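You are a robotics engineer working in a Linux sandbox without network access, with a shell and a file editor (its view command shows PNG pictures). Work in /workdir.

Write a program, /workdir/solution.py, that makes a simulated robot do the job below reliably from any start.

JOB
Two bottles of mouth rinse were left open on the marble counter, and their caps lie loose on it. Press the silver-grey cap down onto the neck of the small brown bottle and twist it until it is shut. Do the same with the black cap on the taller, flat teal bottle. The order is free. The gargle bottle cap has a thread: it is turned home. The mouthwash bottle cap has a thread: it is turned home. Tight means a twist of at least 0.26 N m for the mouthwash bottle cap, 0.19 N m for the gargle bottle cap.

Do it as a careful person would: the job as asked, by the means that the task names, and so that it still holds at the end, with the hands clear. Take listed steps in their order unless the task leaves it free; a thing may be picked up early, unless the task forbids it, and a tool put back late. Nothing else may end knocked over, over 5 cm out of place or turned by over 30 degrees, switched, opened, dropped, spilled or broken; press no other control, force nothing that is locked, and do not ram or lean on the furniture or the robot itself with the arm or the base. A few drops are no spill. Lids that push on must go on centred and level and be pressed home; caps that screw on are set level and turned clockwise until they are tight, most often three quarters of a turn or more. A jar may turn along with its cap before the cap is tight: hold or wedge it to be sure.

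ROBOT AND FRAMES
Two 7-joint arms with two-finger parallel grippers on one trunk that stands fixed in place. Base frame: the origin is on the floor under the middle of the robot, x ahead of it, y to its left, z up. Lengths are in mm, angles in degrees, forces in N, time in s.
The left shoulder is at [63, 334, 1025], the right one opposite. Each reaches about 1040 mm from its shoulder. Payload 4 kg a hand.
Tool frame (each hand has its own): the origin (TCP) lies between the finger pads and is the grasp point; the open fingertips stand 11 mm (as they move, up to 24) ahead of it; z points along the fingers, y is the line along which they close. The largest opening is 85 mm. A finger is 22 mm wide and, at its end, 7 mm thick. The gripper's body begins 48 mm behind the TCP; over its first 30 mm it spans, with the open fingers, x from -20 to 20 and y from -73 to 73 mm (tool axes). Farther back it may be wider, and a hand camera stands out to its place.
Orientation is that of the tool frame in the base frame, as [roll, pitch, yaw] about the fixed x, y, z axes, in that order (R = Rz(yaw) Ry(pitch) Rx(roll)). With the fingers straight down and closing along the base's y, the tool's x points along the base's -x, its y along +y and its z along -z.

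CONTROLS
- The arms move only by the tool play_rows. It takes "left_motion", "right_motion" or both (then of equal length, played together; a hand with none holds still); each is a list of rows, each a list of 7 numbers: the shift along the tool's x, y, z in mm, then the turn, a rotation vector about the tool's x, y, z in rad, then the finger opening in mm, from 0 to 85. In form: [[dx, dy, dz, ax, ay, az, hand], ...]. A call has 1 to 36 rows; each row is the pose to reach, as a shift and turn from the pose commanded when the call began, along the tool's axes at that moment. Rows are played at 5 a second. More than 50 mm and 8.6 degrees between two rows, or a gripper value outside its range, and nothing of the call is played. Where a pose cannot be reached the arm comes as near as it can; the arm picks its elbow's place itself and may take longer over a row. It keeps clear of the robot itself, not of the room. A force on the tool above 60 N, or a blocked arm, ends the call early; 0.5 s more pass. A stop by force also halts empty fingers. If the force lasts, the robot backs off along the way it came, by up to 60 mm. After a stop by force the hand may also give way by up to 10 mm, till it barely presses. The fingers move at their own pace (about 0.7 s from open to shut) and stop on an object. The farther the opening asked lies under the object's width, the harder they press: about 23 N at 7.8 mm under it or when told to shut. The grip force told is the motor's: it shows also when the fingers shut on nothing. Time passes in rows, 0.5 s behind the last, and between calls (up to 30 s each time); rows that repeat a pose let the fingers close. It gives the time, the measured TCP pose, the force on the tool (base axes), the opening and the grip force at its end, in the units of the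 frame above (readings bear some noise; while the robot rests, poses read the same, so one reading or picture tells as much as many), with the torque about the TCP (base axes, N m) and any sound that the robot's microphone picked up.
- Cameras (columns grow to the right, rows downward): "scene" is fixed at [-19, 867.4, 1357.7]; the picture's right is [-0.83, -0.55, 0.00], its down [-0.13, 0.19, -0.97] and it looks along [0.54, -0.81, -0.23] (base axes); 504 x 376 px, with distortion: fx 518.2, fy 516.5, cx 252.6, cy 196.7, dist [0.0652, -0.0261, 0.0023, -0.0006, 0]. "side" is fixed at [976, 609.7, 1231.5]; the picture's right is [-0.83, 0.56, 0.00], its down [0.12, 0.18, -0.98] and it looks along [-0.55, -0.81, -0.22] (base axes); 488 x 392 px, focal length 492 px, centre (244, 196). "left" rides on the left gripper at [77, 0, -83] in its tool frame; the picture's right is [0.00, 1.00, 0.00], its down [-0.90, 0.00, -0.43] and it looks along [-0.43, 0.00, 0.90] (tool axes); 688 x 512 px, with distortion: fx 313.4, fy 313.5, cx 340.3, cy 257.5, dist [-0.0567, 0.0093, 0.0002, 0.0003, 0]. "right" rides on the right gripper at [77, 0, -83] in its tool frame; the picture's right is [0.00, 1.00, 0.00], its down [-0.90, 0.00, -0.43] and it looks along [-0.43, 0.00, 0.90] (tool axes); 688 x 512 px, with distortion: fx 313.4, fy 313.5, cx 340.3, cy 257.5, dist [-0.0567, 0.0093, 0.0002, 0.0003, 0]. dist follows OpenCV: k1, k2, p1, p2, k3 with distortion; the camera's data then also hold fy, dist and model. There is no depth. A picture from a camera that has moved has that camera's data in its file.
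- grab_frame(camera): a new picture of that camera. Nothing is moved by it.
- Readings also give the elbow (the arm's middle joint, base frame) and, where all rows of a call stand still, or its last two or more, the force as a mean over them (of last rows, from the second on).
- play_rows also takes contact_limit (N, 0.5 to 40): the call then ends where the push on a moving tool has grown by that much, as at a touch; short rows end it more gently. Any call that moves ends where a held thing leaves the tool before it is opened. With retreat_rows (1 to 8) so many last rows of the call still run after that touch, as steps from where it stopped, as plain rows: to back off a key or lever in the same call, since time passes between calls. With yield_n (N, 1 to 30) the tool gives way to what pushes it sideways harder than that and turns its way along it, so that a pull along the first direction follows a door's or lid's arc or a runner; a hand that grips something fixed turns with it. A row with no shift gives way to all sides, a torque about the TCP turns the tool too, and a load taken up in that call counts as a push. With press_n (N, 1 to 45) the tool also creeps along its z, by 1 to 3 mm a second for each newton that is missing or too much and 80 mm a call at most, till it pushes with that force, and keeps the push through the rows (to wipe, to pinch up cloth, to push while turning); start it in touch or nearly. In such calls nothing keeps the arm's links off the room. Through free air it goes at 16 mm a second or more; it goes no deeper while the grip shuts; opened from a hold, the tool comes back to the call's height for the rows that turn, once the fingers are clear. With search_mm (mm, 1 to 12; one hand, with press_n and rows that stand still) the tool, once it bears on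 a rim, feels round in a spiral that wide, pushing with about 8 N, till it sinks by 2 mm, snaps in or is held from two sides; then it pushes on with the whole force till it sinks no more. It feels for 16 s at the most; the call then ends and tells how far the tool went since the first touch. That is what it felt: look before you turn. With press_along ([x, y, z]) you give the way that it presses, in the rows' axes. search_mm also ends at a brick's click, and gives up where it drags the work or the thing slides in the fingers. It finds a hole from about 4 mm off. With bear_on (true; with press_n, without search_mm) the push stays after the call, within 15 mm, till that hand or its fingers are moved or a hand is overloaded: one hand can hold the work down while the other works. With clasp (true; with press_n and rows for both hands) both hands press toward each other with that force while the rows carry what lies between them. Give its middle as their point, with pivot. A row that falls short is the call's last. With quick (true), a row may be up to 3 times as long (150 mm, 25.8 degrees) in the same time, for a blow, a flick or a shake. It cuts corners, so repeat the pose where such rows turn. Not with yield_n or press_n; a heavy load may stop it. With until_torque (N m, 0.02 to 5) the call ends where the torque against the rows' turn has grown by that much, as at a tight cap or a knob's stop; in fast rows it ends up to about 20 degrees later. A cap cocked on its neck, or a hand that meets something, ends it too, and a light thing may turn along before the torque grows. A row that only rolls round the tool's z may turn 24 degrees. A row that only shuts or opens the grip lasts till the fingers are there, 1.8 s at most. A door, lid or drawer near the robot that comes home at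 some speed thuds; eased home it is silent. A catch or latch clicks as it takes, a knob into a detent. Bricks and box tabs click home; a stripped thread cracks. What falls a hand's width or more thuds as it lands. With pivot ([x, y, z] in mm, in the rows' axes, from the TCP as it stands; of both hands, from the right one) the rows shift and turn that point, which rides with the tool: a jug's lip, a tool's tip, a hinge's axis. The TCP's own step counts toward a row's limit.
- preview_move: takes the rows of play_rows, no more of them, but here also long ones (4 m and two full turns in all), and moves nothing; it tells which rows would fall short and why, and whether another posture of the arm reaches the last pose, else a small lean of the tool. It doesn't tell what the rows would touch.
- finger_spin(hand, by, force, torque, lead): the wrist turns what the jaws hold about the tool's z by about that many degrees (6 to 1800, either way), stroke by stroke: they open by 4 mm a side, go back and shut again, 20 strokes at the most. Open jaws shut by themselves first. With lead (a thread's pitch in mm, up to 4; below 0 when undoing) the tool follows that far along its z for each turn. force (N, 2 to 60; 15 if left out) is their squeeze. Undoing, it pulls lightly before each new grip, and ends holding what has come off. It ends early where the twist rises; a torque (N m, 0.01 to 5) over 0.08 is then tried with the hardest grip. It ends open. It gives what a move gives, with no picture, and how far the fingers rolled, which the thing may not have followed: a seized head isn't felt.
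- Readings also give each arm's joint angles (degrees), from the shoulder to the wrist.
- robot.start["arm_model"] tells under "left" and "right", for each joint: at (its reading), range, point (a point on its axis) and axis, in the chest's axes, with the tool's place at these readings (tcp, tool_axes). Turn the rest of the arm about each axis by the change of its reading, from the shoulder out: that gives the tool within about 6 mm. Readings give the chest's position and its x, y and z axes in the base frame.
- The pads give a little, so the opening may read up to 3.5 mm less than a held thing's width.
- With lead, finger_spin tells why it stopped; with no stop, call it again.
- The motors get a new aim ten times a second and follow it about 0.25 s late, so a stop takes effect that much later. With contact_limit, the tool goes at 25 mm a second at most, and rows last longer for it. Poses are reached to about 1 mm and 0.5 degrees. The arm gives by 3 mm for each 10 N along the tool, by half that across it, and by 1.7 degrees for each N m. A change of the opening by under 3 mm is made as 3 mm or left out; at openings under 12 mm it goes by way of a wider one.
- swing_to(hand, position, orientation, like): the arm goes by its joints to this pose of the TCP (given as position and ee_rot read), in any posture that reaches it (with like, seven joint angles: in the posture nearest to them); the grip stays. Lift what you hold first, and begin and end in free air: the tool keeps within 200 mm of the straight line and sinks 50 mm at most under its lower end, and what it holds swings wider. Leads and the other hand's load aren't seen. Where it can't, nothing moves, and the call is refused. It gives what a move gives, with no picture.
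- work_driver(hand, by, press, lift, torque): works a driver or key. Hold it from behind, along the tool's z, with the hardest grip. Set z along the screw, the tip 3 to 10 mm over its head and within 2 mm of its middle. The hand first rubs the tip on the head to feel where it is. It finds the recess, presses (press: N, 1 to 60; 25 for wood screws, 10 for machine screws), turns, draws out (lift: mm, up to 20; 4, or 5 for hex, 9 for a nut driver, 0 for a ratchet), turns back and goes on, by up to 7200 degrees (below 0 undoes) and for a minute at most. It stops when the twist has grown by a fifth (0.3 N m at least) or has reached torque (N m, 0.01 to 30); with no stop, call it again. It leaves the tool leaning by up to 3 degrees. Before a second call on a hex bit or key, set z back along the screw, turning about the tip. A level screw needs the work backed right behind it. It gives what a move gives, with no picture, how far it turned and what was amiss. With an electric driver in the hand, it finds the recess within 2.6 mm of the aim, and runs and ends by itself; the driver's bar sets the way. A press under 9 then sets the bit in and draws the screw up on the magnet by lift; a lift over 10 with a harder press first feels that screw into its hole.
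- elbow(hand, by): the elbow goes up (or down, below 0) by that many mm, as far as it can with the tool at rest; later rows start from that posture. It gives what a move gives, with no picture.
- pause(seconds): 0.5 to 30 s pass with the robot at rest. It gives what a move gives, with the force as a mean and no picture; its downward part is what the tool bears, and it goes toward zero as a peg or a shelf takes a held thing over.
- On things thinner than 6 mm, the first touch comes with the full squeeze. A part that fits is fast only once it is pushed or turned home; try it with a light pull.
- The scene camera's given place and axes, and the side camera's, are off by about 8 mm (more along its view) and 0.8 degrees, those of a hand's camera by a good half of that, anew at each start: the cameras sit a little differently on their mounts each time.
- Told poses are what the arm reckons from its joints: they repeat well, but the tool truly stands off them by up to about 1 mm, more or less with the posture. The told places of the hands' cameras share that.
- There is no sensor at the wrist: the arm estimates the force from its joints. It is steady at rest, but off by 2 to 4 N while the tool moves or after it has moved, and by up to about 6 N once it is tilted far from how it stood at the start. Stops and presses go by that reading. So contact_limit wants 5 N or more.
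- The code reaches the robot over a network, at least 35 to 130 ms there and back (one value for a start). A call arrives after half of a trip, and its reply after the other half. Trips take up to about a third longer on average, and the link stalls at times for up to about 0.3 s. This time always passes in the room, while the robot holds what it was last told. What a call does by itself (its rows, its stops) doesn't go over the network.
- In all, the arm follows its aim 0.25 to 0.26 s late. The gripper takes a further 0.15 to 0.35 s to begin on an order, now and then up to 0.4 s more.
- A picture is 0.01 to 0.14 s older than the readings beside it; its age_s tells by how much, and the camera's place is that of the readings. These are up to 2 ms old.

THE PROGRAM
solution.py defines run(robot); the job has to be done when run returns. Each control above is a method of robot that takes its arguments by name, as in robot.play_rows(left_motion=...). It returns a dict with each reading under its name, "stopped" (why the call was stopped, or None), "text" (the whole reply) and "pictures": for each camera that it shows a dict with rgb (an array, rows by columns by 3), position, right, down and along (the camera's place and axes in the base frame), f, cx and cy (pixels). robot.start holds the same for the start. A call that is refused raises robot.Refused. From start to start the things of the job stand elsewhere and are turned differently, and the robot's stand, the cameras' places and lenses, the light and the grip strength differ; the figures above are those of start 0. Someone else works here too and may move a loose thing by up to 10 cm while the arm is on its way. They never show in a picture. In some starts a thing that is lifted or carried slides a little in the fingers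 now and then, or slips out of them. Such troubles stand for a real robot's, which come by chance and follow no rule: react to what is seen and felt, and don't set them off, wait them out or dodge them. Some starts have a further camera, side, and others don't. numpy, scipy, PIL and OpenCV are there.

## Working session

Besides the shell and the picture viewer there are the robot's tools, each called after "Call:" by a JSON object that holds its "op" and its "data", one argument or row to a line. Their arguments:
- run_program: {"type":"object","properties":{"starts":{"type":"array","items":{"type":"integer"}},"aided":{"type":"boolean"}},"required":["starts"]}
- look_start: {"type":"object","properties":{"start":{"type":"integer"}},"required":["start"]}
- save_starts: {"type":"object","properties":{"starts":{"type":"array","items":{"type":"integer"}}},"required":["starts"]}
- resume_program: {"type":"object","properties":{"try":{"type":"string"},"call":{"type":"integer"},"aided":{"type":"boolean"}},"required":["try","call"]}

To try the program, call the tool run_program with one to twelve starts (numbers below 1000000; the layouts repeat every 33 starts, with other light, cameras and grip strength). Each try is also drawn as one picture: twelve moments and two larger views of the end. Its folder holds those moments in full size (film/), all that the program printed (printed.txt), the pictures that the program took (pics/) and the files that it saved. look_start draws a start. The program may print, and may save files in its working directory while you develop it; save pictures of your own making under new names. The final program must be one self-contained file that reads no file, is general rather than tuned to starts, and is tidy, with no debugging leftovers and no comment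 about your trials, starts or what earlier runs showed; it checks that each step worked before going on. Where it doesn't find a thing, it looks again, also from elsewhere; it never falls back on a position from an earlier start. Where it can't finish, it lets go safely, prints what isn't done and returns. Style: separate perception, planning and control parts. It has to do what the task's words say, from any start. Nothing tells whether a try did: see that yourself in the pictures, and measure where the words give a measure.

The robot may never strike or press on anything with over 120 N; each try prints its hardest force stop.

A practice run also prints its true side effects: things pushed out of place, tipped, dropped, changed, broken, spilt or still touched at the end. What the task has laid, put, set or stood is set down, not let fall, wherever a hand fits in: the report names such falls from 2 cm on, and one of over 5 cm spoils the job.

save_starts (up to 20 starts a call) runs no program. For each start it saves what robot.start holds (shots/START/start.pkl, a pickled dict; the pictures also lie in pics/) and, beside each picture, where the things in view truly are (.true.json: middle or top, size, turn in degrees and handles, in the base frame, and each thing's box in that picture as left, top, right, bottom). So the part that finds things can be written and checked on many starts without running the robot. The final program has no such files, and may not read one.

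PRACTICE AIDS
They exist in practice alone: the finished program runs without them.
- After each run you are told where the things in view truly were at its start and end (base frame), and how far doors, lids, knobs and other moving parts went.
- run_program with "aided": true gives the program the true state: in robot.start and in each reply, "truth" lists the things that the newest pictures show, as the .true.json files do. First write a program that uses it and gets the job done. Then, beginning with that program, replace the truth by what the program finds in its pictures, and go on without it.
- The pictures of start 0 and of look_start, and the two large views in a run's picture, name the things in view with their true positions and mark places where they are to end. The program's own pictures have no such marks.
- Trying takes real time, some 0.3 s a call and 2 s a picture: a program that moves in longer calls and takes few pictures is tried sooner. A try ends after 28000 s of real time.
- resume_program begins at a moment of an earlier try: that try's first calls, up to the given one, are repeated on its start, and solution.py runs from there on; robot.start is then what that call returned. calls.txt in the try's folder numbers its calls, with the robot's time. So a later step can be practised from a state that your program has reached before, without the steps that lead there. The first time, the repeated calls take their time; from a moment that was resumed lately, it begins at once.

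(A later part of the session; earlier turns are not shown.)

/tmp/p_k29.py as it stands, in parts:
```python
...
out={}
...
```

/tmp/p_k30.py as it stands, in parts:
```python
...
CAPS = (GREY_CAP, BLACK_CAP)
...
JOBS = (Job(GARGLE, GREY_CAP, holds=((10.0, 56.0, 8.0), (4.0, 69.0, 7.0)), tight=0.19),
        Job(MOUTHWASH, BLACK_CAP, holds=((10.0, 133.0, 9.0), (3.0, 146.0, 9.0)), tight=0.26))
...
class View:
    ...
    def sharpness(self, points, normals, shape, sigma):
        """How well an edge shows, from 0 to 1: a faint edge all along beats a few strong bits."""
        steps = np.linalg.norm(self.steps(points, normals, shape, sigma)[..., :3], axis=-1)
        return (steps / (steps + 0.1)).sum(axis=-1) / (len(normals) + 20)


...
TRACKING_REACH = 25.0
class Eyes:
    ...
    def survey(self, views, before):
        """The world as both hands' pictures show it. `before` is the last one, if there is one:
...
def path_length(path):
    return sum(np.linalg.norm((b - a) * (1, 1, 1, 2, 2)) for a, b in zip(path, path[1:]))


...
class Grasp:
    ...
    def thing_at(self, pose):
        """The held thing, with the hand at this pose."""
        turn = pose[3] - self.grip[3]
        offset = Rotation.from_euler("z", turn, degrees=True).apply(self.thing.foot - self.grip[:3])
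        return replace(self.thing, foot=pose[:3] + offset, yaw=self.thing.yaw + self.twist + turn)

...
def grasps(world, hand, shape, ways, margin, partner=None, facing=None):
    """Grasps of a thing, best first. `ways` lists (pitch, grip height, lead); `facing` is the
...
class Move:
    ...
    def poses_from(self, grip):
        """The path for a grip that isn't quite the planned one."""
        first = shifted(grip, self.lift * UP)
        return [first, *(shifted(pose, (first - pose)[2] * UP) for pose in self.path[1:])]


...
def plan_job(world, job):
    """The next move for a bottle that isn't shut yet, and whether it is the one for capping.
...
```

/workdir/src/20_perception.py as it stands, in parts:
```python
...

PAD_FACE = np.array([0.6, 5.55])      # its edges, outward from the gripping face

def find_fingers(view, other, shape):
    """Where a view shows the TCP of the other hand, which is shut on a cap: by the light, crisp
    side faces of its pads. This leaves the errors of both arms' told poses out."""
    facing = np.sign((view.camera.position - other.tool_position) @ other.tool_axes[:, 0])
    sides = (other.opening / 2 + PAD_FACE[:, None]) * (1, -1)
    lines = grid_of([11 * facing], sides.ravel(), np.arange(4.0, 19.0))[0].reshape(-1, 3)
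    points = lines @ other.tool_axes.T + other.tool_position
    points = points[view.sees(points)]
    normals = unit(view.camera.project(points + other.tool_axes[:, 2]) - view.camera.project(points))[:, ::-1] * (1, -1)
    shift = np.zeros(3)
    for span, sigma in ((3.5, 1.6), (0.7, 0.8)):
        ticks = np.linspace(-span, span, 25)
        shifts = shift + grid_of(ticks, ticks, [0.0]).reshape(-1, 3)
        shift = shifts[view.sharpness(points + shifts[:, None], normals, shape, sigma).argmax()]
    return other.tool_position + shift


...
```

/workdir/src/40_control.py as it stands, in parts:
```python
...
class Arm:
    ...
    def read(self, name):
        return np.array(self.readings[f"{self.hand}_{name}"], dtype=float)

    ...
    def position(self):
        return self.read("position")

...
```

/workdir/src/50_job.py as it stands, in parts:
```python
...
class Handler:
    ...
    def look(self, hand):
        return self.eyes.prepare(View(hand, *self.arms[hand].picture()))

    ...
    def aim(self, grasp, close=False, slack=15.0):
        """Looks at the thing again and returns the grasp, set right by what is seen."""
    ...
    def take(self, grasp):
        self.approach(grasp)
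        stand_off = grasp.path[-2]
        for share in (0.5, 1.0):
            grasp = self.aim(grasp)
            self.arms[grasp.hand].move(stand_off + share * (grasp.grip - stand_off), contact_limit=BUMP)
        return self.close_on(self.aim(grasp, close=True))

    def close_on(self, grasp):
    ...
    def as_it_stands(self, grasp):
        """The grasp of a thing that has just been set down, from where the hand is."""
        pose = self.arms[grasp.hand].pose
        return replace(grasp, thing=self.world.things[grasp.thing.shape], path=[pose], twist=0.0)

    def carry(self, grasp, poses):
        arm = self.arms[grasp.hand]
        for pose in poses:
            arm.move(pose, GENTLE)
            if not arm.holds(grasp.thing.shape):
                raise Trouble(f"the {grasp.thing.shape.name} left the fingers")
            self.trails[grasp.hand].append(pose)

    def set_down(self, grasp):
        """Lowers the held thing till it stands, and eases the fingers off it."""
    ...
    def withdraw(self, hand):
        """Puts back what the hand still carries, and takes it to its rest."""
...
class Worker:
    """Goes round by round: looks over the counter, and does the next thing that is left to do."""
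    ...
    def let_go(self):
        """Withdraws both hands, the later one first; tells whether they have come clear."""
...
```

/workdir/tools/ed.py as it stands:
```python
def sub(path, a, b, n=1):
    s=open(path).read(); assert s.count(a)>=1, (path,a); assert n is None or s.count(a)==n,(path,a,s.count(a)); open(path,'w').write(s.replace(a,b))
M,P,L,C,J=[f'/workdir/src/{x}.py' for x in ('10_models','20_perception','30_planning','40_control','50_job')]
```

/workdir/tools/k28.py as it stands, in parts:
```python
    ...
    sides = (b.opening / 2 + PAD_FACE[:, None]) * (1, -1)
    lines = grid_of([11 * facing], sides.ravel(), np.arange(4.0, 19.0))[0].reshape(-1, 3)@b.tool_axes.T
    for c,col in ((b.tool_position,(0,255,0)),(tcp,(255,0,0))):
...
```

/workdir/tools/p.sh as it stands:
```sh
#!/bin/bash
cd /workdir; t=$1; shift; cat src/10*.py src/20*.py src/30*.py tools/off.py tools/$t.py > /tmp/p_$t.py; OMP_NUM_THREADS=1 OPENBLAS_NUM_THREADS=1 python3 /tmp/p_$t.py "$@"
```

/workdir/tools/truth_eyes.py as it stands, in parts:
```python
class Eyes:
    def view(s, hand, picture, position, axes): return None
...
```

```bash
cd /workdir; cat > /tmp/e.py <<'E'
exec(open('/workdir/tools/ed.py').read())
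sub(P,'''    side faces of its pads. This leaves the errors of both arms' told poses out."""''',
'''    side faces of its pads. This leaves the errors of both arms' told poses out, as far as the
    pads are in sight: the less of them shows, the more the told pose counts."""''')
sub(P,"np.arange(4.0, 19.0))[0].reshape(-1, 3)","np.arange(4.0, 21.0))[0].reshape(-1, 3)")
sub(P,'''        shift = shifts[view.sharpness(points + shifts[:, None], normals, shape, sigma).argmax()]
    return other''','''        scores = view.sharpness(points + shifts[:, None], normals, shape, sigma)
        shift = shifts[(scores - PRIOR * (shifts ** 2).sum(axis=1)).argmax()]
    return other''')
sub(P,"PAD_FACE = np.array([0.6, 5.55])","PRIOR = float(__import__('os').environ.get('PR',0.005))\nPAD_FACE = np.array([0.6, 5.55])")
E
python3 /tmp/e.py; for p in 0.002 0.006 0.015; do echo PR $p; PR=$p tools/p.sh k30 | cut -c1-170; done
```

```text
PR 0.002
025_start42 80 0 from z 7.0 pitch 10 fit [ 1.61 -0.64  0.73] told [ 1.99 -0.09  0.73]
025_start44 81 0 from z 7.0 pitch 10 fit [ 1.63 -0.42 -0.2 ] told [ 1.42  0.39 -0.2 ]
025_start44 206 1 from z 13.0 pitch 10 fit [1.62 0.21 0.06] told [1.58 1.23 0.06]
025_start44 211 1 from z 12.0 pitch 10 fit [ 1.69  0.27 -0.08] told [ 1.6   1.28 -0.08]
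024_start45 82 0 from z 17.0 pitch 10 fit [ 1.8   0.86 -0.65] told [ 1.21  1.13 -0.65]
030_start66 81 0 from z 4.0 pitch 10 fit [ 1.47 -1.18 -0.19] told [ 0.89 -0.48 -0.19]
030_start66 86 0 from z 4.0 pitch 10 fit [ 1.82 -1.24  0.82] told [ 1.29 -0.48  0.82]
030_start66 330 1 from z 7.0 pitch 9 fit [-0.18  2.9  -0.61] told [-0.8   3.88 -0.61]
030_start66 335 1 from z 7.0 pitch 9 fit [-0.11  3.12  0.12] told [-0.81  3.99  0.12]
030_start80 80 0 from z 7.0 pitch 10 fit [1.82 0.08 0.23] told [1.61 0.64 0.23]
030_start82 253 1 from z 22.0 pitch 10 fit [ 0.89 -1.92  1.09] told [ 0.89 -1.92  1.09]
030_start82 322 1 from z 22.0 pitch 10 fit [ 1.4  -1.25  0.51] told [ 1.4  -1.25  0.51]
030_start82 327 1 from z 21.0 pitch 10 fit [ 0.86 -1.91  0.49] told [ 0.86 -1.91  0.49]
030_start82 391 1 from z 21.0 pitch 10 fit [ 1.03 -2.07  0.67] told [ 1.03 -2.07  0.67]
030_start82 396 1 from z 21.0 pitch 10 fit [ 1.06 -1.41  0.65] told [ 1.06 -1.41  0.65]
0 42 fit mean [ 0.8  -0.09  0.28] sd [0.6  0.46 0.38] max 2.2008843337320045 | told mean [ 0.91 -0.16  0.28] sd [0.82 0.8  0.38] max 3.3528877685294036
1 51 fit mean [ 0.19 -0.05  0.26] sd [0.7  0.91 0.41] max 3.1201078150801917 | told mean [ 0.2  -0.13  0.26] sd [0.68 1.24 0.41] max 4.071714333735448
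PR 0.006
025_start42 80 0 from z 7.0 pitch 10 fit [ 1.61 -0.64  0.73] told [ 1.99 -0.09  0.73]
025_start44 81 0 from z 7.0 pitch 10 fit [ 1.63 -0.42 -0.2 ] told [ 1.42  0.39 -0.2 ]
025_start44 206 1 from z 13.0 pitch 10 fit [1.62 0.21 0.06] told [1.58 1.23 0.06]
025_start44 211 1 from z 12.0 pitch 10 fit [ 1.69  0.27 -0.08] told [ 1.6   1.28 -0.08]
024_start45 82 0 from z 17.0 pitch 10 fit [ 1.8   0.86 -0.65] told [ 1.21  1.13 -0.65]
030_start66 81 0 from z 4.0 pitch 10 fit [ 1.47 -1.18 -0.19] told [ 0.89 -0.48 -0.19]
030_start66 86 0 from z 4.0 pitch 10 fit [ 1.82 -1.24  0.82] told [ 1.29 -0.48  0.82]
030_start66 330 1 from z 7.0 pitch 9 fit [-0.24  2.91 -0.61] told [-0.8   3.88 -0.61]
030_start66 335 1 from z 7.0 pitch 9 fit [-0.11  3.12  0.12] told [-0.81  3.99  0.12]
030_start80 80 0 from z 7.0 pitch 10 fit [1.82 0.08 0.23] told [1.61 0.64 0.23]
030_start82 253 1 from z 22.0 pitch 10 fit [ 0.89 -1.92  1.09] told [ 0.89 -1.92  1.09]
030_start82 322 1 from z 22.0 pitch 10 fit [ 1.4  -1.25  0.51] told [ 1.4  -1.25  0.51]
030_start82 327 1 from z 21.0 pitch 10 fit [ 0.86 -1.91  0.49] told [ 0.86 -1.91  0.49]
030_start82 391 1 from z 21.0 pitch 10 fit [ 1.03 -2.07  0.67] told [ 1.03 -2.07  0.67]
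030_start82 396 1 from z 21.0 pitch 10 fit [ 1.06 -1.41  0.65] told [ 1.06 -1.41  0.65]
0 42 fit mean [ 0.81 -0.09  0.28] sd [0.59 0.46 0.38] max 2.2008843337320045 | told mean [ 0.91 -0.16  0.28] sd [0.82 0.8  0.38] max 3.281675728166997
1 51 fit mean [ 0.19 -0.05  0.26] sd [0.7  0.91 0.41] max 3.1201078150801917 | told mean [ 0.2  -0.13  0.26] sd [0.68 1.24 0.41] max 4.071714333735448
PR 0.015
025_start42 80 0 from z 7.0 pitch 10 fit [ 1.61 -0.64  0.73] told [ 1.99 -0.09  0.73]
025_start44 81 0 from z 7.0 pitch 10 fit [ 1.58 -0.41 -0.2 ] told [ 1.42  0.39 -0.2 ]
025_start44 206 1 from z 13.0 pitch 10 fit [1.62 0.21 0.06] told [1.58 1.23 0.06]
025_start44 211 1 from z 12.0 pitch 10 fit [ 1.62  0.32 -0.08] told [ 1.6   1.28 -0.08]
024_start45 82 0 from z 17.0 pitch 10 fit [ 1.8   0.86 -0.65] told [ 1.21  1.13 -0.65]
030_start66 81 0 from z 4.0 pitch 10 fit [ 1.41 -1.18 -0.19] told [ 0.89 -0.48 -0.19]
030_start66 86 0 from z 4.0 pitch 10 fit [ 1.82 -1.24  0.82] told [ 1.29 -0.48  0.82]
030_start66 330 1 from z 7.0 pitch 9 fit [-0.3   2.92 -0.61] told [-0.8   3.88 -0.61]
030_start66 335 1 from z 7.0 pitch 9 fit [-0.17  3.13  0.12] told [-0.81  3.99  0.12]
030_start78 86 0 from z 9.0 pitch 10 fit [ 1.56 -0.    0.11] told [ 2.91 -1.52  0.11]
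030_start80 80 0 from z 7.0 pitch 10 fit [1.82 0.08 0.23] told [1.61 0.64 0.23]
030_start82 253 1 from z 22.0 pitch 10 fit [ 0.89 -1.92  1.09] told [ 0.89 -1.92  1.09]
030_start82 258 1 from z 21.0 pitch 10 fit [ 0.9  -1.48 -0.18] told [ 0.75 -1.97 -0.18]
030_start82 322 1 from z 22.0 pitch 10 fit [ 1.4  -1.25  0.51] told [ 1.4  -1.25  0.51]
030_start82 327 1 from z 21.0 pitch 10 fit [ 0.86 -1.91  0.49] told [ 0.86 -1.91  0.49]
030_start82 391 1 from z 21.0 pitch 10 fit [ 1.03 -2.07  0.67] told [ 1.03 -2.07  0.67]
030_start82 396 1 from z 21.0 pitch 10 fit [ 1.06 -1.41  0.65] told [ 1.06 -1.41  0.65]
0 42 fit mean [ 0.83 -0.09  0.28] sd [0.6  0.46 0.38] max 2.2008843337320045 | told mean [ 0.91 -0.16  0.28] sd [0.81 0.8  0.38] max 3.281675728166997
1 51 fit mean [ 0.18 -0.07  0.26] sd [0.66 0.93 0.4 ] max 3.131541862148659 | told mean [ 0.21 -0.13  0.26] sd [0.67 1.24 0.4 ] max 4.071714333735448
```

```bash
cd /workdir; grep -n -E '^3(2[0-9]|3[0-9]) |^31[0-9] ' runs/030_start66/log.txt | cut -c1-190; grep -n 'hold_at_station' runs/030_start66/log.txt | tail -22 | cut -c1-190
```

```text
288:310 565s hold_at_station/close_on/grip/set_fingers l  p [ 656.9 -221.9  984.2] F [-1.4 -3.9  1.7] Mz 0.53 0.1 oy -109.9 w 42.4 j [ 62  68  -4  50 -87 -72  63] 
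289:312 hold_at_station/aim PIC left g[782,68,904]y105t0 m[665,-220,946]y-174t2 mC[661,-30,860]y-180t0 gC[782,68,968]y-56t0
291:313 571s fetch/take/approach/swing r  p [ 500.1 -320.1 1180.1] F [ 0.8 -3.4  3.3] Mz 0.34 0.47 oy -81.3 w 85.3 j [-12 -10 -11 104  -2  46   1] 
292:314 572s fetch/take/approach/set_fingers r  p [ 499.7 -320.6 1180. ] F [ 0.7 -3.   3.8] Mz 0.28 0.47 oy -81.2 w 62.4 j [-12 -10 -11 104  -2  46   1] 
293:315 575s fetch/take/approach r  p [ 551.9  -82.5 1138.8] F [-1.3  0.8  3.4] Mz -0.04 0.47 oy -81.3 w 62.4 j [ 18  37 -24  38  15 106 -26] 
294:316 586s fetch/take/approach r {'contact_limit': 14.0} p [658.7 -29.2 919.9] F [-0.1 -0.2  1.9] Mz -0.07 0.49 oy -81.3 w 62.4 j [ 22  60 -20  34  16  88 -25] 
295:318 fetch/take/aim PIC right g[782,68,904]y105t0 m[666,-220,946]y-174t2 mC[661,-30,860]y-180t0 gC[782,68,968]y-56t0
297:319 589s fetch/take r {'contact_limit': 14.0} p [659.5 -28.5 897.1] F [-2.2  0.6  3.7] Mz -0.07 0.48 oy -81.3 w 62.4 j [ 21  60 -19  38  17  84 -26] 
298:321 fetch/take/aim PIC right g[782,68,904]y105t0 m[666,-220,946]y-174t2 mC[661,-30,860]y-180t0 gC[782,68,968]y-56t0
300:322 592s fetch/take r {'contact_limit': 14.0} p [659.3 -29.5 874.7] F [-1.3  0.7  2.5] Mz 0.0 0.46 oy -81.3 w 62.4 j [ 21  60 -19  41  16  80 -26] 
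301:324 fetch/take/aim PIC right g[782,68,904]y105t0 m[666,-220,946]y-174t2 mC[661,-30,860]y-180t0 gC[782,68,968]y-56t0
303:325 595s fetch/take/close_on/grip/set_fingers r  p [659.4 -29.1 875.1] F [-0.1  1.4  2.3] Mz 0.01 0.47 oy -81.3 w 33.5 j [ 21  61 -19  40  16  81 -26] 
304:326 597s fetch/carry r  p [659.9 -30.2 889.3] F [-1.1 -0.3  2.2] Mz -0.03 0.46 oy -81.3 w 33.5 j [ 21  60 -19  39  16  83 -26] 
305:327 602s fetch/carry r  p [ 653.5 -149.9 1088.5] F [-1.2 -0.5 -0.3] Mz -0.01 0.46 oy -81.3 w 33.5 j [ 14  51 -18  20  15 109 -12] 
306:328 604s fetch/carry r  p [ 667.7 -219.7 1088. ] F [-1.8  1.2  2.4] Mz 0.03 0.49 oy -81.3 w 33.5 j [  7  50 -18  23  15 108  -5] 
307:330 set_on/centre PIC left g[782,68,904]y105t0 m[666,-220,946]y-174t2 mC[668,-220,1073]y-178t0 gC[782,68,968]y-56t0
308:332 set_on/centre PIC right g[782,68,904]y105t0 m[666,-220,946]y-174t2 mC[668,-220,1074]y-178t0 gC[782,68,968]y-56t0
310:333 608s set_on/centre r {'contact_limit': 14.0} p [ 666.6 -218.1 1088.1] F [-2.5  0.8  3.5] Mz 0.0 0.47 oy -81.3 w 33.5 j [  7  50 -18  23  15 108  -6] 
311:335 set_on/centre PIC left g[782,68,904]y105t0 m[666,-220,946]y-174t2 mC[667,-219,1073]y-178t1 gC[782,68,968]y-56t0
312:337 set_on/centre PIC right g[782,68,904]y105t0 m[666,-220,946]y-174t2 mC[667,-219,1073]y-178t1 gC[782,68,968]y-56t0
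314:338 612s set_on/roll r  p [ 665.9 -219.1 1087.9] F [-1.5  1.   1.4] Mz -0.02 0.46 oy -81.3 w 33.5 j [  6  50 -24  23  19 108  46] 
315:339 616s set_on/press r {'press_n': 8.0} p [ 665.8 -218.9 1065.1] F [0.4 1.  4. ] Mz 0.03 0.49 oy -81.3 w 33.5 j [  4  49 -24  31  18 102  44] 
263:286 hold_at_station/take/aim PIC left g[782,68,904]y105t0 m[773,-59,945]y-143t0 mC[661,-30,860]y-180t0 gC[782,68,968]y-56t0
265:287 524s hold_at_station/take l {'contact_limit': 14.0} p [766.4 -61.9 982.9] F [-1.  -4.3 -0.9] Mz 0.14 0.11 oy -109.9 w 85.3 j [ 50  71  -2  42 -93 -76  68] 
266:289 hold_at_station/take/aim PIC left g[782,68,904]y105t0 m[773,-59,945]y-143t0 gC[782,68,968]y-56t0 mC[661,-30,860]y-180t0
268:290 530s hold_at_station/take/close_on/grip/set_fingers l  p [765.9 -62.3 982.8] F [-1.6 -4.5 -0.3] Mz 0.15 0.12 oy -109.9 w 42.9 j [ 50  71  -2  42 -93 -76  68] 
269:291 531s hold_at_station/bring/carry l  p [ 765.9  -62.3 1008.2] F [ 0.3 -5.3 -4.5] Mz 0.4 0.09 oy -109.9 w 42.4 j [ 50  70  -3  40 -93 -77  71] 
270:292 535s hold_at_station/bring/carry l  p [ 655.9 -222.9 1008.7] F [ 0.3 -2.5 -1.1] Mz 0.15 0.1 oy -109.9 w 42.9 j [ 63  67  -4  46 -90 -73  68] 
271:293 537s hold_at_station/bring/set_down l {'contact_limit': 10.0} p [ 656.4 -221.3 1008.2] F [ 0.3 -3.5 -1.3] Mz 0.49 0.07 oy -109.9 w 42.9 j [ 63  67  -4  47 -89 -73  67] ["stopped in r
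272:294 539s hold_at_station/bring/set_down/set_fingers l  p [ 655.3 -222.  1007.9] F [-0.7 -3.7 -1.7] Mz 0.32 0.05 oy -109.9 w 51.6 j [ 62  67  -4  47 -90 -73  68] 
273:295 540s hold_at_station/bring/set_down l  p [ 656.1 -223.6  983.8] F [-0.9 -4.1  0.7] Mz 0.45 0.02 oy -109.9 w 51.6 j [ 63  69  -4  46 -89 -73  66] 
274:297 hold_at_station/aim PIC left g[782,68,904]y105t0 m[678,-213,946]y-164t4 mC[661,-30,860]y-180t0 gC[782,68,968]y-56t0
276:298 545s hold_at_station/close_on l  p [ 669.6 -215.1  983.8] F [-2.2 -5.2 -0.9] Mz 0.7 0.08 oy -109.9 w 51.6 j [ 62  78  -4  27 -94 -80  77] 
277:299 547s hold_at_station/close_on/grip/set_fingers l  p [ 669.7 -215.7  985.1] F [-0.1 -5.2  1.5] Mz 0.45 0.1 oy -109.9 w 42.9 j [ 62  77  -4  28 -93 -80  76] 
278:301 hold_at_station/aim PIC left g[782,68,904]y105t0 m[678,-211,946]y-167t3 mC[661,-30,860]y-180t0 gC[782,68,968]y-56t0
280:302 552s hold_at_station/bring/carry l  p [ 669.9 -215.7 1009.5] F [-0.1 -5.5 -6. ] Mz 0.49 0.07 oy -109.9 w 42.9 j [ 62  76  -5  27 -93 -80  79] 
281:303 554s hold_at_station/bring/carry l  p [ 655.7 -223.7 1011. ] F [ 0. -5. -4.] Mz 0.55 0.07 oy -109.9 w 42.9 j [ 62  67  -5  46 -89 -74  68] 
282:304 557s hold_at_station/bring/set_down l {'contact_limit': 10.0} p [ 655.9 -224.3  984.9] F [-0.7 -4.2 -1.2] Mz 0.46 0.08 oy -109.9 w 42.9 j [ 63  70  -4  46 -88 -74  66] 
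283:305 558s hold_at_station/bring/set_down/set_fingers l  p [ 656.1 -224.   984.2] F [-0.4 -3.5 -0.9] Mz 0.42 0.09 oy -109.9 w 51.3 j [ 63  70  -4  46 -88 -74  66] 
284:306 559s hold_at_station/bring/set_down l  p [ 655.9 -224.   984.1] F [-0.6 -3.5 -0.8] Mz 0.44 0.07 oy -109.9 w 51.3 j [ 63  70  -4  46 -88 -74  66] 
285:308 hold_at_station/aim PIC left g[782,68,904]y105t0 m[665,-218,945]y-174t1 mC[661,-30,860]y-180t0 gC[782,68,968]y-56t0
287:309 563s hold_at_station/close_on l  p [ 657.1 -222.1  983.4] F [-1.5 -4.  -1.1] Mz 0.5 0.1 oy -109.9 w 51.3 j [ 62  68  -4  50 -87 -72  64] 
288:310 565s hold_at_station/close_on/grip/set_fingers l  p [ 656.9 -221.9  984.2] F [-1.4 -3.9  1.7] Mz 0.53 0.1 oy -109.9 w 42.4 j [ 62  68  -4  50 -87 -72  63] 
289:312 hold_at_station/aim PIC left g[782,68,904]y105t0 m[665,-220,946]y-174t2 mC[661,-30,860]y-180t0 gC[782,68,968]y-56t0
```

```bash
cd /workdir; grep -E '^29[1-5] ' runs/030_start66/log.txt | cut -c1-600; echo; grep -h 'set_down.*stopped' runs/0{20,21,23,25,30}_*/log.txt | cut -c1-330; echo; grep -h -c 'set_down . {' runs/0{20,21,23,25,30}_*/log.txt | paste -sd+ | bc; cat tools/slide2.py
```

```text
291 531s hold_at_station/bring/carry l  p [ 765.9  -62.3 1008.2] F [ 0.3 -5.3 -4.5] Mz 0.4 0.09 oy -109.9 w 42.4 j [ 50  70  -3  40 -93 -77  71] 
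292 535s hold_at_station/bring/carry l  p [ 655.9 -222.9 1008.7] F [ 0.3 -2.5 -1.1] Mz 0.15 0.1 oy -109.9 w 42.9 j [ 63  67  -4  46 -90 -73  68] 
293 537s hold_at_station/bring/set_down l {'contact_limit': 10.0} p [ 656.4 -221.3 1008.2] F [ 0.3 -3.5 -1.3] Mz 0.49 0.07 oy -109.9 w 42.9 j [ 63  67  -4  47 -89 -73  67] ["stopped in row 7 (left hand): the force on the tool changed by as much as was asked; the commanded pose now lies on the row's line, as far along as the tool got"]
294 539s hold_at_station/bring/set_down/set_fingers l  p [ 655.3 -222.  1007.9] F [-0.7 -3.7 -1.7] Mz 0.32 0.05 oy -109.9 w 51.6 j [ 62  67  -4  47 -90 -73  68] 
295 540s hold_at_station/bring/set_down l  p [ 656.1 -223.6  983.8] F [-0.9 -4.1  0.7] Mz 0.45 0.02 oy -109.9 w 51.6 j [ 63  69  -4  46 -89 -73  66] 

221 374s shift/bring/set_down l {'contact_limit': 10.0} p [ 717.5  -55.4 1013.9] F [-1.  -0.7  1.3] Mz 0.4 -0.31 oy -89.8 w 42.1 j [ 63  43  39  87  37   7 -71] ["stopped in row 6 (left hand): the force on the tool changed by as much as was asked; the commanded pose now lies on the row's line, as far along as the tool got"]
277 470s hold_at_station/bring/set_down l {'contact_limit': 10.0} p [606.4 -61.5 997.8] F [-3.2 -1.9  1.2] Mz 0.22 -0.24 oy -89.9 w 41.6 j [ 75  47  26 104 -72 -50  22] ["stopped in row 5 (left hand): the force on the tool changed by as much as was asked; the commanded pose now lies on the row's line, as far along as the tool go
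128 222s bring/set_down r {'contact_limit': 10.0} p [718.4  56.1 921.2] F [-0.8  1.1 -0.1] Mz -0.81 0.21 oy -90.1 w 53.6 j [ 19  56  -7 102  20 -57  -2] ["stopped in row 7 (right hand): the force on the tool changed by as much as was asked; the commanded pose now lies on the row's line, as far along as the tool got"]
184 323s hold_at_station/bring/set_down l {'contact_limit': 10.0} p [ 620.5 -114.7  996.6] F [ 4.3  0.5 -0.3] Mz 0.08 -0.41 oy -90.1 w 38.8 j [ 44  43   0 113 -17 -58   7] ["stopped in row 7 (left hand): the force on the tool changed by as much as was asked; the commanded pose now lies on the row's line, as far along as the tool
346 601s hold_at_station/bring/set_down l {'contact_limit': 10.0} p [ 657.5 -258.7  998.9] F [0.1 1.7 1.9] Mz 0.19 -0.4 oy -89.9 w 41.6 j [ 66  60  11  68 -79 -48  49] ["stopped in row 6 (left hand): the force on the tool changed by as much as was asked; the commanded pose now lies on the row's line, as far along as the tool got
358 622s hold_at_station/bring/set_down l {'contact_limit': 10.0} p [ 657.4 -258.   998.4] F [ 0.1 -1.9  3.1] Mz 0.12 -0.45 oy -89.9 w 41.6 j [ 66  59  11  68 -79 -48  49] ["stopped in row 7 (left hand): the force on the tool changed by as much as was asked; the commanded pose now lies on the row's line, as far along as the tool
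432 740s bring/set_down l {'contact_limit': 10.0} p [ 762.2 -136.  1000.1] F [ 0.5 -0.6  1.4] Mz 0.13 -0.23 oy -90.1 w 41.6 j [ 28  52  -5  86  10 -39  -3] ["stopped in row 7 (left hand): the force on the tool changed by as much as was asked; the commanded pose now lies on the row's line, as far along as the tool got"]
55 109s hold_at_station/bring/set_down r {'contact_limit': 10.0} p [637.7  79.3 922.1] F [2.2 1.5 0.2] Mz -0.29 -0.38 oy -70.1 w 52.9 j [ 57  55   7 106 -47 -63  11] ["stopped in row 6 (right hand): the force on the tool changed by as much as was asked; the commanded pose now lies on the row's line, as far along as the tool got"
137 224s bring/set_down r {'contact_limit': 10.0} p [780.3 103.7 922.3] F [-2.1  2.4  2.7] Mz -0.49 -0.26 oy -69.9 w 53.3 j [ 47  62  10  80 -43 -45  18] ["stopped in row 6 (right hand): the force on the tool changed by as much as was asked; the commanded pose now lies on the row's line, as far along as the tool got"]
228 394s shift/bring/set_down l {'contact_limit': 10.0} p [ 720.4  -58.1 1009.4] F [ 1.   2.5 -3.9] Mz -0.69 -0.08 oy -110.2 w 42.2 j [ 59  46  26  96 -45 -33  13] ["stopped in row 7 (left hand): the force on the tool changed by as much as was asked; the commanded pose now lies on the row's line, as far along as the tool got"]
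286 501s hold_at_station/bring/set_down l {'contact_limit': 10.0} p [ 609.   -55.4 1004.4] F [ 0.6 -0.2 -5.7] Mz -0.47 -0.39 oy -109.8 w 42.2 j [ 56  42   3 113 -50 -62  17] ["stopped in row 6 (left hand): the force on the tool changed by as much as was asked; the commanded pose now lies on the row's line, as far along as the to
349 614s hold_at_station/bring/set_down l {'contact_limit': 10.0} p [608.  -61.3 999.3] F [ 2.3  0.7 -2.3] Mz -0.59 -0.27 oy -110.0 w 41.4 j [ 70  50  15  94 -86 -61  36] ["stopped in row 6 (left hand): the force on the tool changed by as much as was asked; the commanded pose now lies on the row's line, as far along as the tool 
56 110s hold_at_station/bring/set_down r {'contact_limit': 10.0} p [670.7  74.4 921.8] F [-1.7  2.4 -1.6] Mz -0.6 0.04 oy -69.8 w 52.4 j [ 17  55  -7 106  31 -61  -5] ["stopped in row 6 (right hand): the force on the tool changed by as much as was asked; the commanded pose now lies on the row's line, as far along as the tool got
368 632s hold_at_station/bring/set_down l {'contact_limit': 10.0} p [ 656.7 -218.1 1003.2] F [2.6 0.4 0.3] Mz -0.2 -0.13 oy -110.0 w 41.7 j [ 66  60   9  65 -87 -58  55] ["stopped in row 7 (left hand): the force on the tool changed by as much as was asked; the commanded pose now lies on the row's line, as far along as the tool g
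559 944s shift/bring/set_down l {'contact_limit': 10.0} p [816.6 109.7 936.5] F [3.  0.3 1.3] Mz -0.39 -0.06 oy -109.8 w 53.2 j [  18   45    3   82  129   -4 -129] ["stopped in row 7 (left hand): the force on the tool changed by as much as was asked; the commanded pose now lies on the row's line, as far along as the tool got"]
139 236s bring/set_down r {'contact_limit': 10.0} p [810.   68.  922.6] F [ 0.   0.5 -0.3] Mz 0.12 -0.05 oy -70.0 w 52.0 j [ 27  61  -2  85   1 -46   1] ["stopped in row 7 (right hand): the force on the tool changed by as much as was asked; the commanded pose now lies on the row's line, as far along as the tool got"]
191 346s shift/bring/set_down r {'contact_limit': 10.0} p [ 767.6  -89.1 1012.3] F [-0.3  0.1  1.2] Mz 0.19 0.18 oy -70.0 w 42.0 j [ 59  47  48  85  23  14 -67] ["stopped in row 6 (right hand): the force on the tool changed by as much as was asked; the commanded pose now lies on the row's line, as far along as the tool got"]
294 556s hold_at_station/bring/set_down l {'contact_limit': 10.0} p [ 660.4 -237.8 1000.5] F [3.6 1.2 1.9] Mz 0.18 -0.23 oy -109.9 w 42.3 j [ 70  64  19  60 -97 -53  59] ["stopped in row 7 (left hand): the force on the tool changed by as much as was asked; the commanded pose now lies on the row's line, as far along as the tool g
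306 577s hold_at_station/bring/set_down l {'contact_limit': 10.0} p [ 658.3 -237.9  999.6] F [4.1 0.  3.3] Mz 0.09 -0.3 oy -109.9 w 42.0 j [ 70  63  18  60 -96 -53  58] ["stopped in row 7 (left hand): the force on the tool changed by as much as was asked; the commanded pose now lies on the row's line, as far along as the tool go
382 702s bring/set_down l {'contact_limit': 10.0} p [772.5 -90.6 998.8] F [ 2.9 -1.1  3.2] Mz 0.03 -0.13 oy -110.1 w 41.1 j [ 58  56  25  80 -61 -35  25] ["stopped in row 6 (left hand): the force on the tool changed by as much as was asked; the commanded pose now lies on the row's line, as far along as the tool got"]
180 330s shift/bring/set_down l {'contact_limit': 10.0} p [ 716.2  -57.1 1014. ] F [-2.6  0.  -1.3] Mz 0.35 0.42 oy -110.1 w 42.0 j [ 63  43  39  87  39   6 -72] ["stopped in row 6 (left hand): the force on the tool changed by as much as was asked; the commanded pose now lies on the row's line, as far along as the tool got"]
55 112s hold_at_station/bring/set_down r {'contact_limit': 10.0} p [656.2 100.4 928. ] F [-2.1 -2.8  2.3] Mz 0.47 0.12 oy -69.9 w 52.4 j [ 67  59  18  91 -71 -53  24] ["stopped in row 7 (right hand): the force on the tool changed by as much as was asked; the commanded pose now lies on the row's line, as far along as the tool got
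137 224s bring/set_down r {'contact_limit': 10.0} p [773.8  68.1 920.2] F [-1.6 -3.2  2.5] Mz 0.51 0.2 oy -70.2 w 52.1 j [ 55  64  20  78 -66 -43  26] ["stopped in row 9 (right hand): the force on the tool changed by as much as was asked; the commanded pose now lies on the row's line, as far along as the tool got"]
193 340s shift/bring/set_down r {'contact_limit': 10.0} p [ 765.   -66.7 1020.4] F [-2.4 -2.5  4.3] Mz 0.22 0.24 oy -69.9 w 42.9 j [ 14  35  -2  91  71 -13 -62] ["stopped in row 8 (right hand): the force on the tool changed by as much as was asked; the commanded pose now lies on the row's line, as far along as the tool got"]
293 537s hold_at_station/bring/set_down l {'contact_limit': 10.0} p [ 656.4 -221.3 1008.2] F [ 0.3 -3.5 -1.3] Mz 0.49 0.07 oy -109.9 w 42.9 j [ 63  67  -4  47 -89 -73  67] ["stopped in row 7 (left hand): the force on the tool changed by as much as was asked; the commanded pose now lies on the row's line, as far along as the tool
438 795s shift/bring/set_down r {'contact_limit': 10.0} p [ 779.5  -56.3 1025.4] F [-2.3 -1.8  1.4] Mz -0.36 0.2 oy -70.1 w 42.1 j [  -9   80 -100   26   42   79   66] ["stopped in row 7 (right hand): the force on the tool changed by as much as was asked; the commanded pose now lies on the row's line, as far along as the tool go
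134 227s bring/set_down r {'contact_limit': 10.0} p [759.8  98.4 933.6] F [-0.8  1.5 -2.9] Mz 0.0 -0.11 oy -69.8 w 53.2 j [ 21  58  -6  90  22 -48  -7] ["stopped in row 7 (right hand): the force on the tool changed by as much as was asked; the commanded pose now lies on the row's line, as far along as the tool got"]
236 424s hold_at_station/bring/set_down l {'contact_limit': 10.0} p [ 659.7 -217.9 1011.9] F [-0.4 -1.4  0.3] Mz 0.11 -0.24 oy -110.0 w 42.3 j [ 67  60  11  65 -89 -56  55] ["stopped in row 8 (left hand): the force on the tool changed by as much as was asked; the commanded pose now lies on the row's line, as far along as the too
343 600s bring/set_down l {'contact_limit': 10.0} p [ 808.3  -81.3 1010.8] F [-3.  -0.8  0.6] Mz -0.03 -0.23 oy -110.1 w 41.3 j [ 27  51  -2  84   1 -36   1] ["stopped in row 8 (left hand): the force on the tool changed by as much as was asked; the commanded pose now lies on the row's line, as far along as the tool got"]
57 114s hold_at_station/bring/set_down r {'contact_limit': 10.0} p [637.6  80.  934.7] F [-1.7  1.8  0.7] Mz -0.13 -0.24 oy -70.0 w 52.9 j [ 70  56  22  97 -71 -51  19] ["stopped in row 6 (right hand): the force on the tool changed by as much as was asked; the commanded pose now lies on the row's line, as far along as the tool g
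298 484s bring/set_down l {'contact_limit': 10.0} p [ 710.7  -27.4 1011.5] F [-1.6  1.7  0.7] Mz -0.22 -0.2 oy -109.8 w 42.9 j [ 10  45 -10 103  36 -50 -13] ["stopped in row 7 (left hand): the force on the tool changed by as much as was asked; the commanded pose now lies on the row's line, as far along as the tool got"]
53 113s shift/bring/set_down r {'contact_limit': 10.0} p [775.9  28.7 936.1] F [ 0.1  1.2 -0.3] Mz -0.15 0.04 oy -70.1 w 52.4 j [ 48  53  22  90 -35 -28   6] ["stopped in row 8 (right hand): the force on the tool changed by as much as was asked; the commanded pose now lies on the row's line, as far along as the tool got"]
159 325s hold_at_station/bring/set_down r {'contact_limit': 10.0} p [670.4 159.2 934.5] F [1.2 0.9 0.2] Mz -0.31 0.14 oy -70.0 w 53.6 j [ 54  58   0  87 -55 -58  28] ["stopped in row 7 (right hand): the force on the tool changed by as much as was asked; the commanded pose now lies on the row's line, as far along as the tool got"
234 442s bring/set_down r {'contact_limit': 10.0} p [779.2  27.  935. ] F [0.5 0.7 0.9] Mz -0.11 0.2 oy -69.9 w 52.4 j [ 25  56  -1  96   1 -52   1] ["stopped in row 7 (right hand): the force on the tool changed by as much as was asked; the commanded pose now lies on the row's line, as far along as the tool got"]
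439 837s hold_at_station/bring/set_down l {'contact_limit': 10.0} p [ 658.5 -236.8 1007.3] F [ 2.8 -2.3 -2.7] Mz 0.26 -0.03 oy -109.9 w 41.4 j [ 63  53  12  82 -55 -42  29] ["stopped in row 8 (left hand): the force on the tool changed by as much as was asked; the commanded pose now lies on the row's line, as far along as the too
136 219s bring/set_down r {'contact_limit': 10.0} p [793.6 121.5 947.3] F [-0.7  2.  -0.3] Mz -0.1 0.44 oy -69.9 w 53.2 j [ 29  62  -5  83   1 -51   4] ["stopped in row 8 (right hand): the force on the tool changed by as much as was asked; the commanded pose now lies on the row's line, as far along as the tool got"]
313 530s bring/set_down l {'contact_limit': 10.0} p [ 805.7  -50.2 1013. ] F [ 4.8 -3.   2.8] Mz 0.17 0.0 oy -110.2 w 42.5 j [ 47  57   9  70 -76 -47  49] ["stopped in row 7 (left hand): the force on the tool changed by as much as was asked; the commanded pose now lies on the row's line, as far along as the tool got"]

import re,glob,sys
import numpy as np
for f in sorted(glob.glob('runs/02[0-9]_start*/log.txt')+glob.glob('runs/03[0-9]_start*/log.txt')):
    L=open(f).read().split('\n'); z0=None; out=[]
    for i,l in enumerate(L):
        m=re.search(r' p \[ *([-\d.]+) +([-\d.]+) +([-\d.]+) *\].* w ([\d.]+) ',l)
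        if not m: continue
        p=np.array(m.groups(),float)
        if 'close_on/grip/set_fingers' in l: z0=p[2]; w=p[3]
        if 'set_down' in l and 'contact_limit' in l and 'stopped' in l:
            tr=next((x for x in L[i:i+8] if 'track' in x),'')
            out.append(f"{'g' if p[3]>48 else 'm' if p[3]>38 else 'C'} dz {p[2]-z0:.0f} {re.search(r'moved (.*?) err',tr).group(1) if 'moved' in tr else ''}")
        elif 'set_down' in l and 'contact_limit' in l:
            tr=next((x for x in L[i:i+8] if 'track' in x),'')
            mm=re.search(r'moved \[(.*?)\]',tr)
            if mm and np.linalg.norm(np.array(mm.group(1).split(),float)[:2])>4: out.append(f"{'g' if p[3]>48 else 'm'} dz 0 [{mm.group(1)}]")
            else: out.append('.')
    if out: print(f[5:-8],*out,sep=' | ')bash: bc: command not found
```

```bash
cd /workdir; cat > /tmp/e.py <<'E'
exec(open('/workdir/tools/ed.py').read())
sub(P,"PRIOR = float(__import__('os').environ.get('PR',0.005))\n","")
sub(P,"PRIOR * (shifts","0.01 * (shifts")
E
python3 /tmp/e.py; python3 tools/slide2.py | cut -c1-230
```

```text
020_start0 | . | . | . | . | . | . | . | . | . | . | . | .
020_start4 | . | . | m dz 15  | m dz 14 [-1.8  2.   0.2] -4.0 | . | .
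020_start8 | . | . | . | . | . | .
021_start13 | . | . | . | . | . | . | .
021_start15 | . | g dz 46  | m dz 12 [16.6 -6.4  1.2] -0.4 | . | . | .
021_start17 | . | . | . | . | . | m dz 14 [ 5.8 -0.8  0.3] -3.9 | m dz 14 [-0.5  0.5  0. ] 1.3 | m dz 124 
021_start2 | . | . | . | .
021_start6 | . | . | . | . | . | .
023_start46 | . | . | . | . | . | .
024_start34 | . | . | . | . | . | .
024_start43 | . | . | . | .
024_start45 | . | . | . | .
024_start49 | . | . | . | . | . | . | . | . | .
025_start33 | . | . | . | . | . | . | . | .
025_start35 | . | . | . | .
025_start36 | g dz 16 [11.5  3.   0.5] 0.0 | . | g dz 47  | m dz 17  | m dz 20 [10.8  3.6  1.8] -8.8 | m dz 16 [-3.  -1.4  0. ] 0.0 | . | . | . | .
025_start38 | g dz 16 [ 6.   6.8 -0.2] 0.0 | . | . | . | . | . | . | m dz 19 [5.  0.2 0. ] -2.9 | . | .
025_start40 | . | . | . | . | . | . | g dz 16 
025_start42 | . | . | . | .
025_start44 | . | . | . | .
025_start47 | . | g dz 47  | m dz 15  | . | m dz 17 [5.8 4.8 0.8] -0.8 | m dz 15 [-0.5  0.5 -0.3] 2.0 | m dz 124  | .
025_start51 | . | . | m dz 16  | . | . | .
025_start52 | . | . | . | . | .
027_start34 | . | .
028_start34 | . | . | . | . | . | . | . | . | . | . | . | . | . | . | . | . | . | . | . | . | . | . | . | . | . | . | . | .
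029_start34 | . | . | . | . | . | . | . | . | . | . | . | . | . | .
030_start66 | g dz 22 [-1.8 -0.5  0.2] 0.0 | g dz 47  | m dz 24  | . | m dz 25 [13.6  8.8  0.8] 7.6 | . | . | m dz 27 
030_start69 | . | . | . | . | .
030_start71 | . | g dz 58  | . | m dz 27 [8.4 2.9 0.5] 8.7 | . | . | m dz 135 
030_start73 | . | . | . | .
030_start76 | g dz 27 [17.2  1.5 -0.5] 0.0 | . | . | m dz 0 [ 1.5 -3.8 -0.2] | . | m dz 136 
030_start78 | . | . | . | .
030_start80 | . | . | . | . | . | . | .
030_start82 | . | . | . | . | . | . | . | .
030_start83 | g dz 24  | . | g dz 27 [-0.8  0.   0.5] 0.0 | g dz 59  | . | . | m dz 24 [-0.3  0.3  0.2] 0.6 | .
030_start85 | . | g dz 72  | . | . | m dz 138 
```

```bash
cd /workdir; cat tools/xd.sh; cat > tools/x6.py <<'E'

def run(robot):
    w = Worker(robot); h = w.handler
    for job in JOBS:
        try:
            h.survey(False)
            move, cap = plan_job(h.world, job)
            if move.grasp.thing.shape in CAPS:
                h.shift(move); h.survey(False); move, cap = plan_job(h.world, job)
            grasp = h.take(move.grasp); arm = h.arms[grasp.hand]
            poses = move.poses_from(grasp.grip)
            for k in range(10):
                path = poses if k % 2 == 0 else poses[::-1]
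                h.carry(grasp, path)
                h.look(grasp.hand); t = SPY.truth[job.bottle.name]
                exp = grasp.thing_at(arm.pose).foot
                print('CARRY', job.bottle.name[0], k, 'len', round(path_length(path)), 'foot z', t['foot_top_z'][0], 'tilt', t.get('tilt'), 'off', np.array(t['centre'][:2]) - exp[:2], 'dz', round(arm.position[2] - path[-1][2], 1), 'w', arm.width)
                h.set_down(grasp)
                grasp = h.close_on(h.aim(h.as_it_stands(grasp), close=True, slack=TRACKING_REACH))
                grasp = h.grasps[grasp.hand] = h.as_it_stands(grasp)
            h.withdraw(grasp.hand)
        except Trouble as t:
            print(t); w.let_go()
E
tools/xd.sh x6
```

```text
#!/bin/bash
cd /workdir; cat src/*.py tools/$1.py tools/dev.py > solution.py
```

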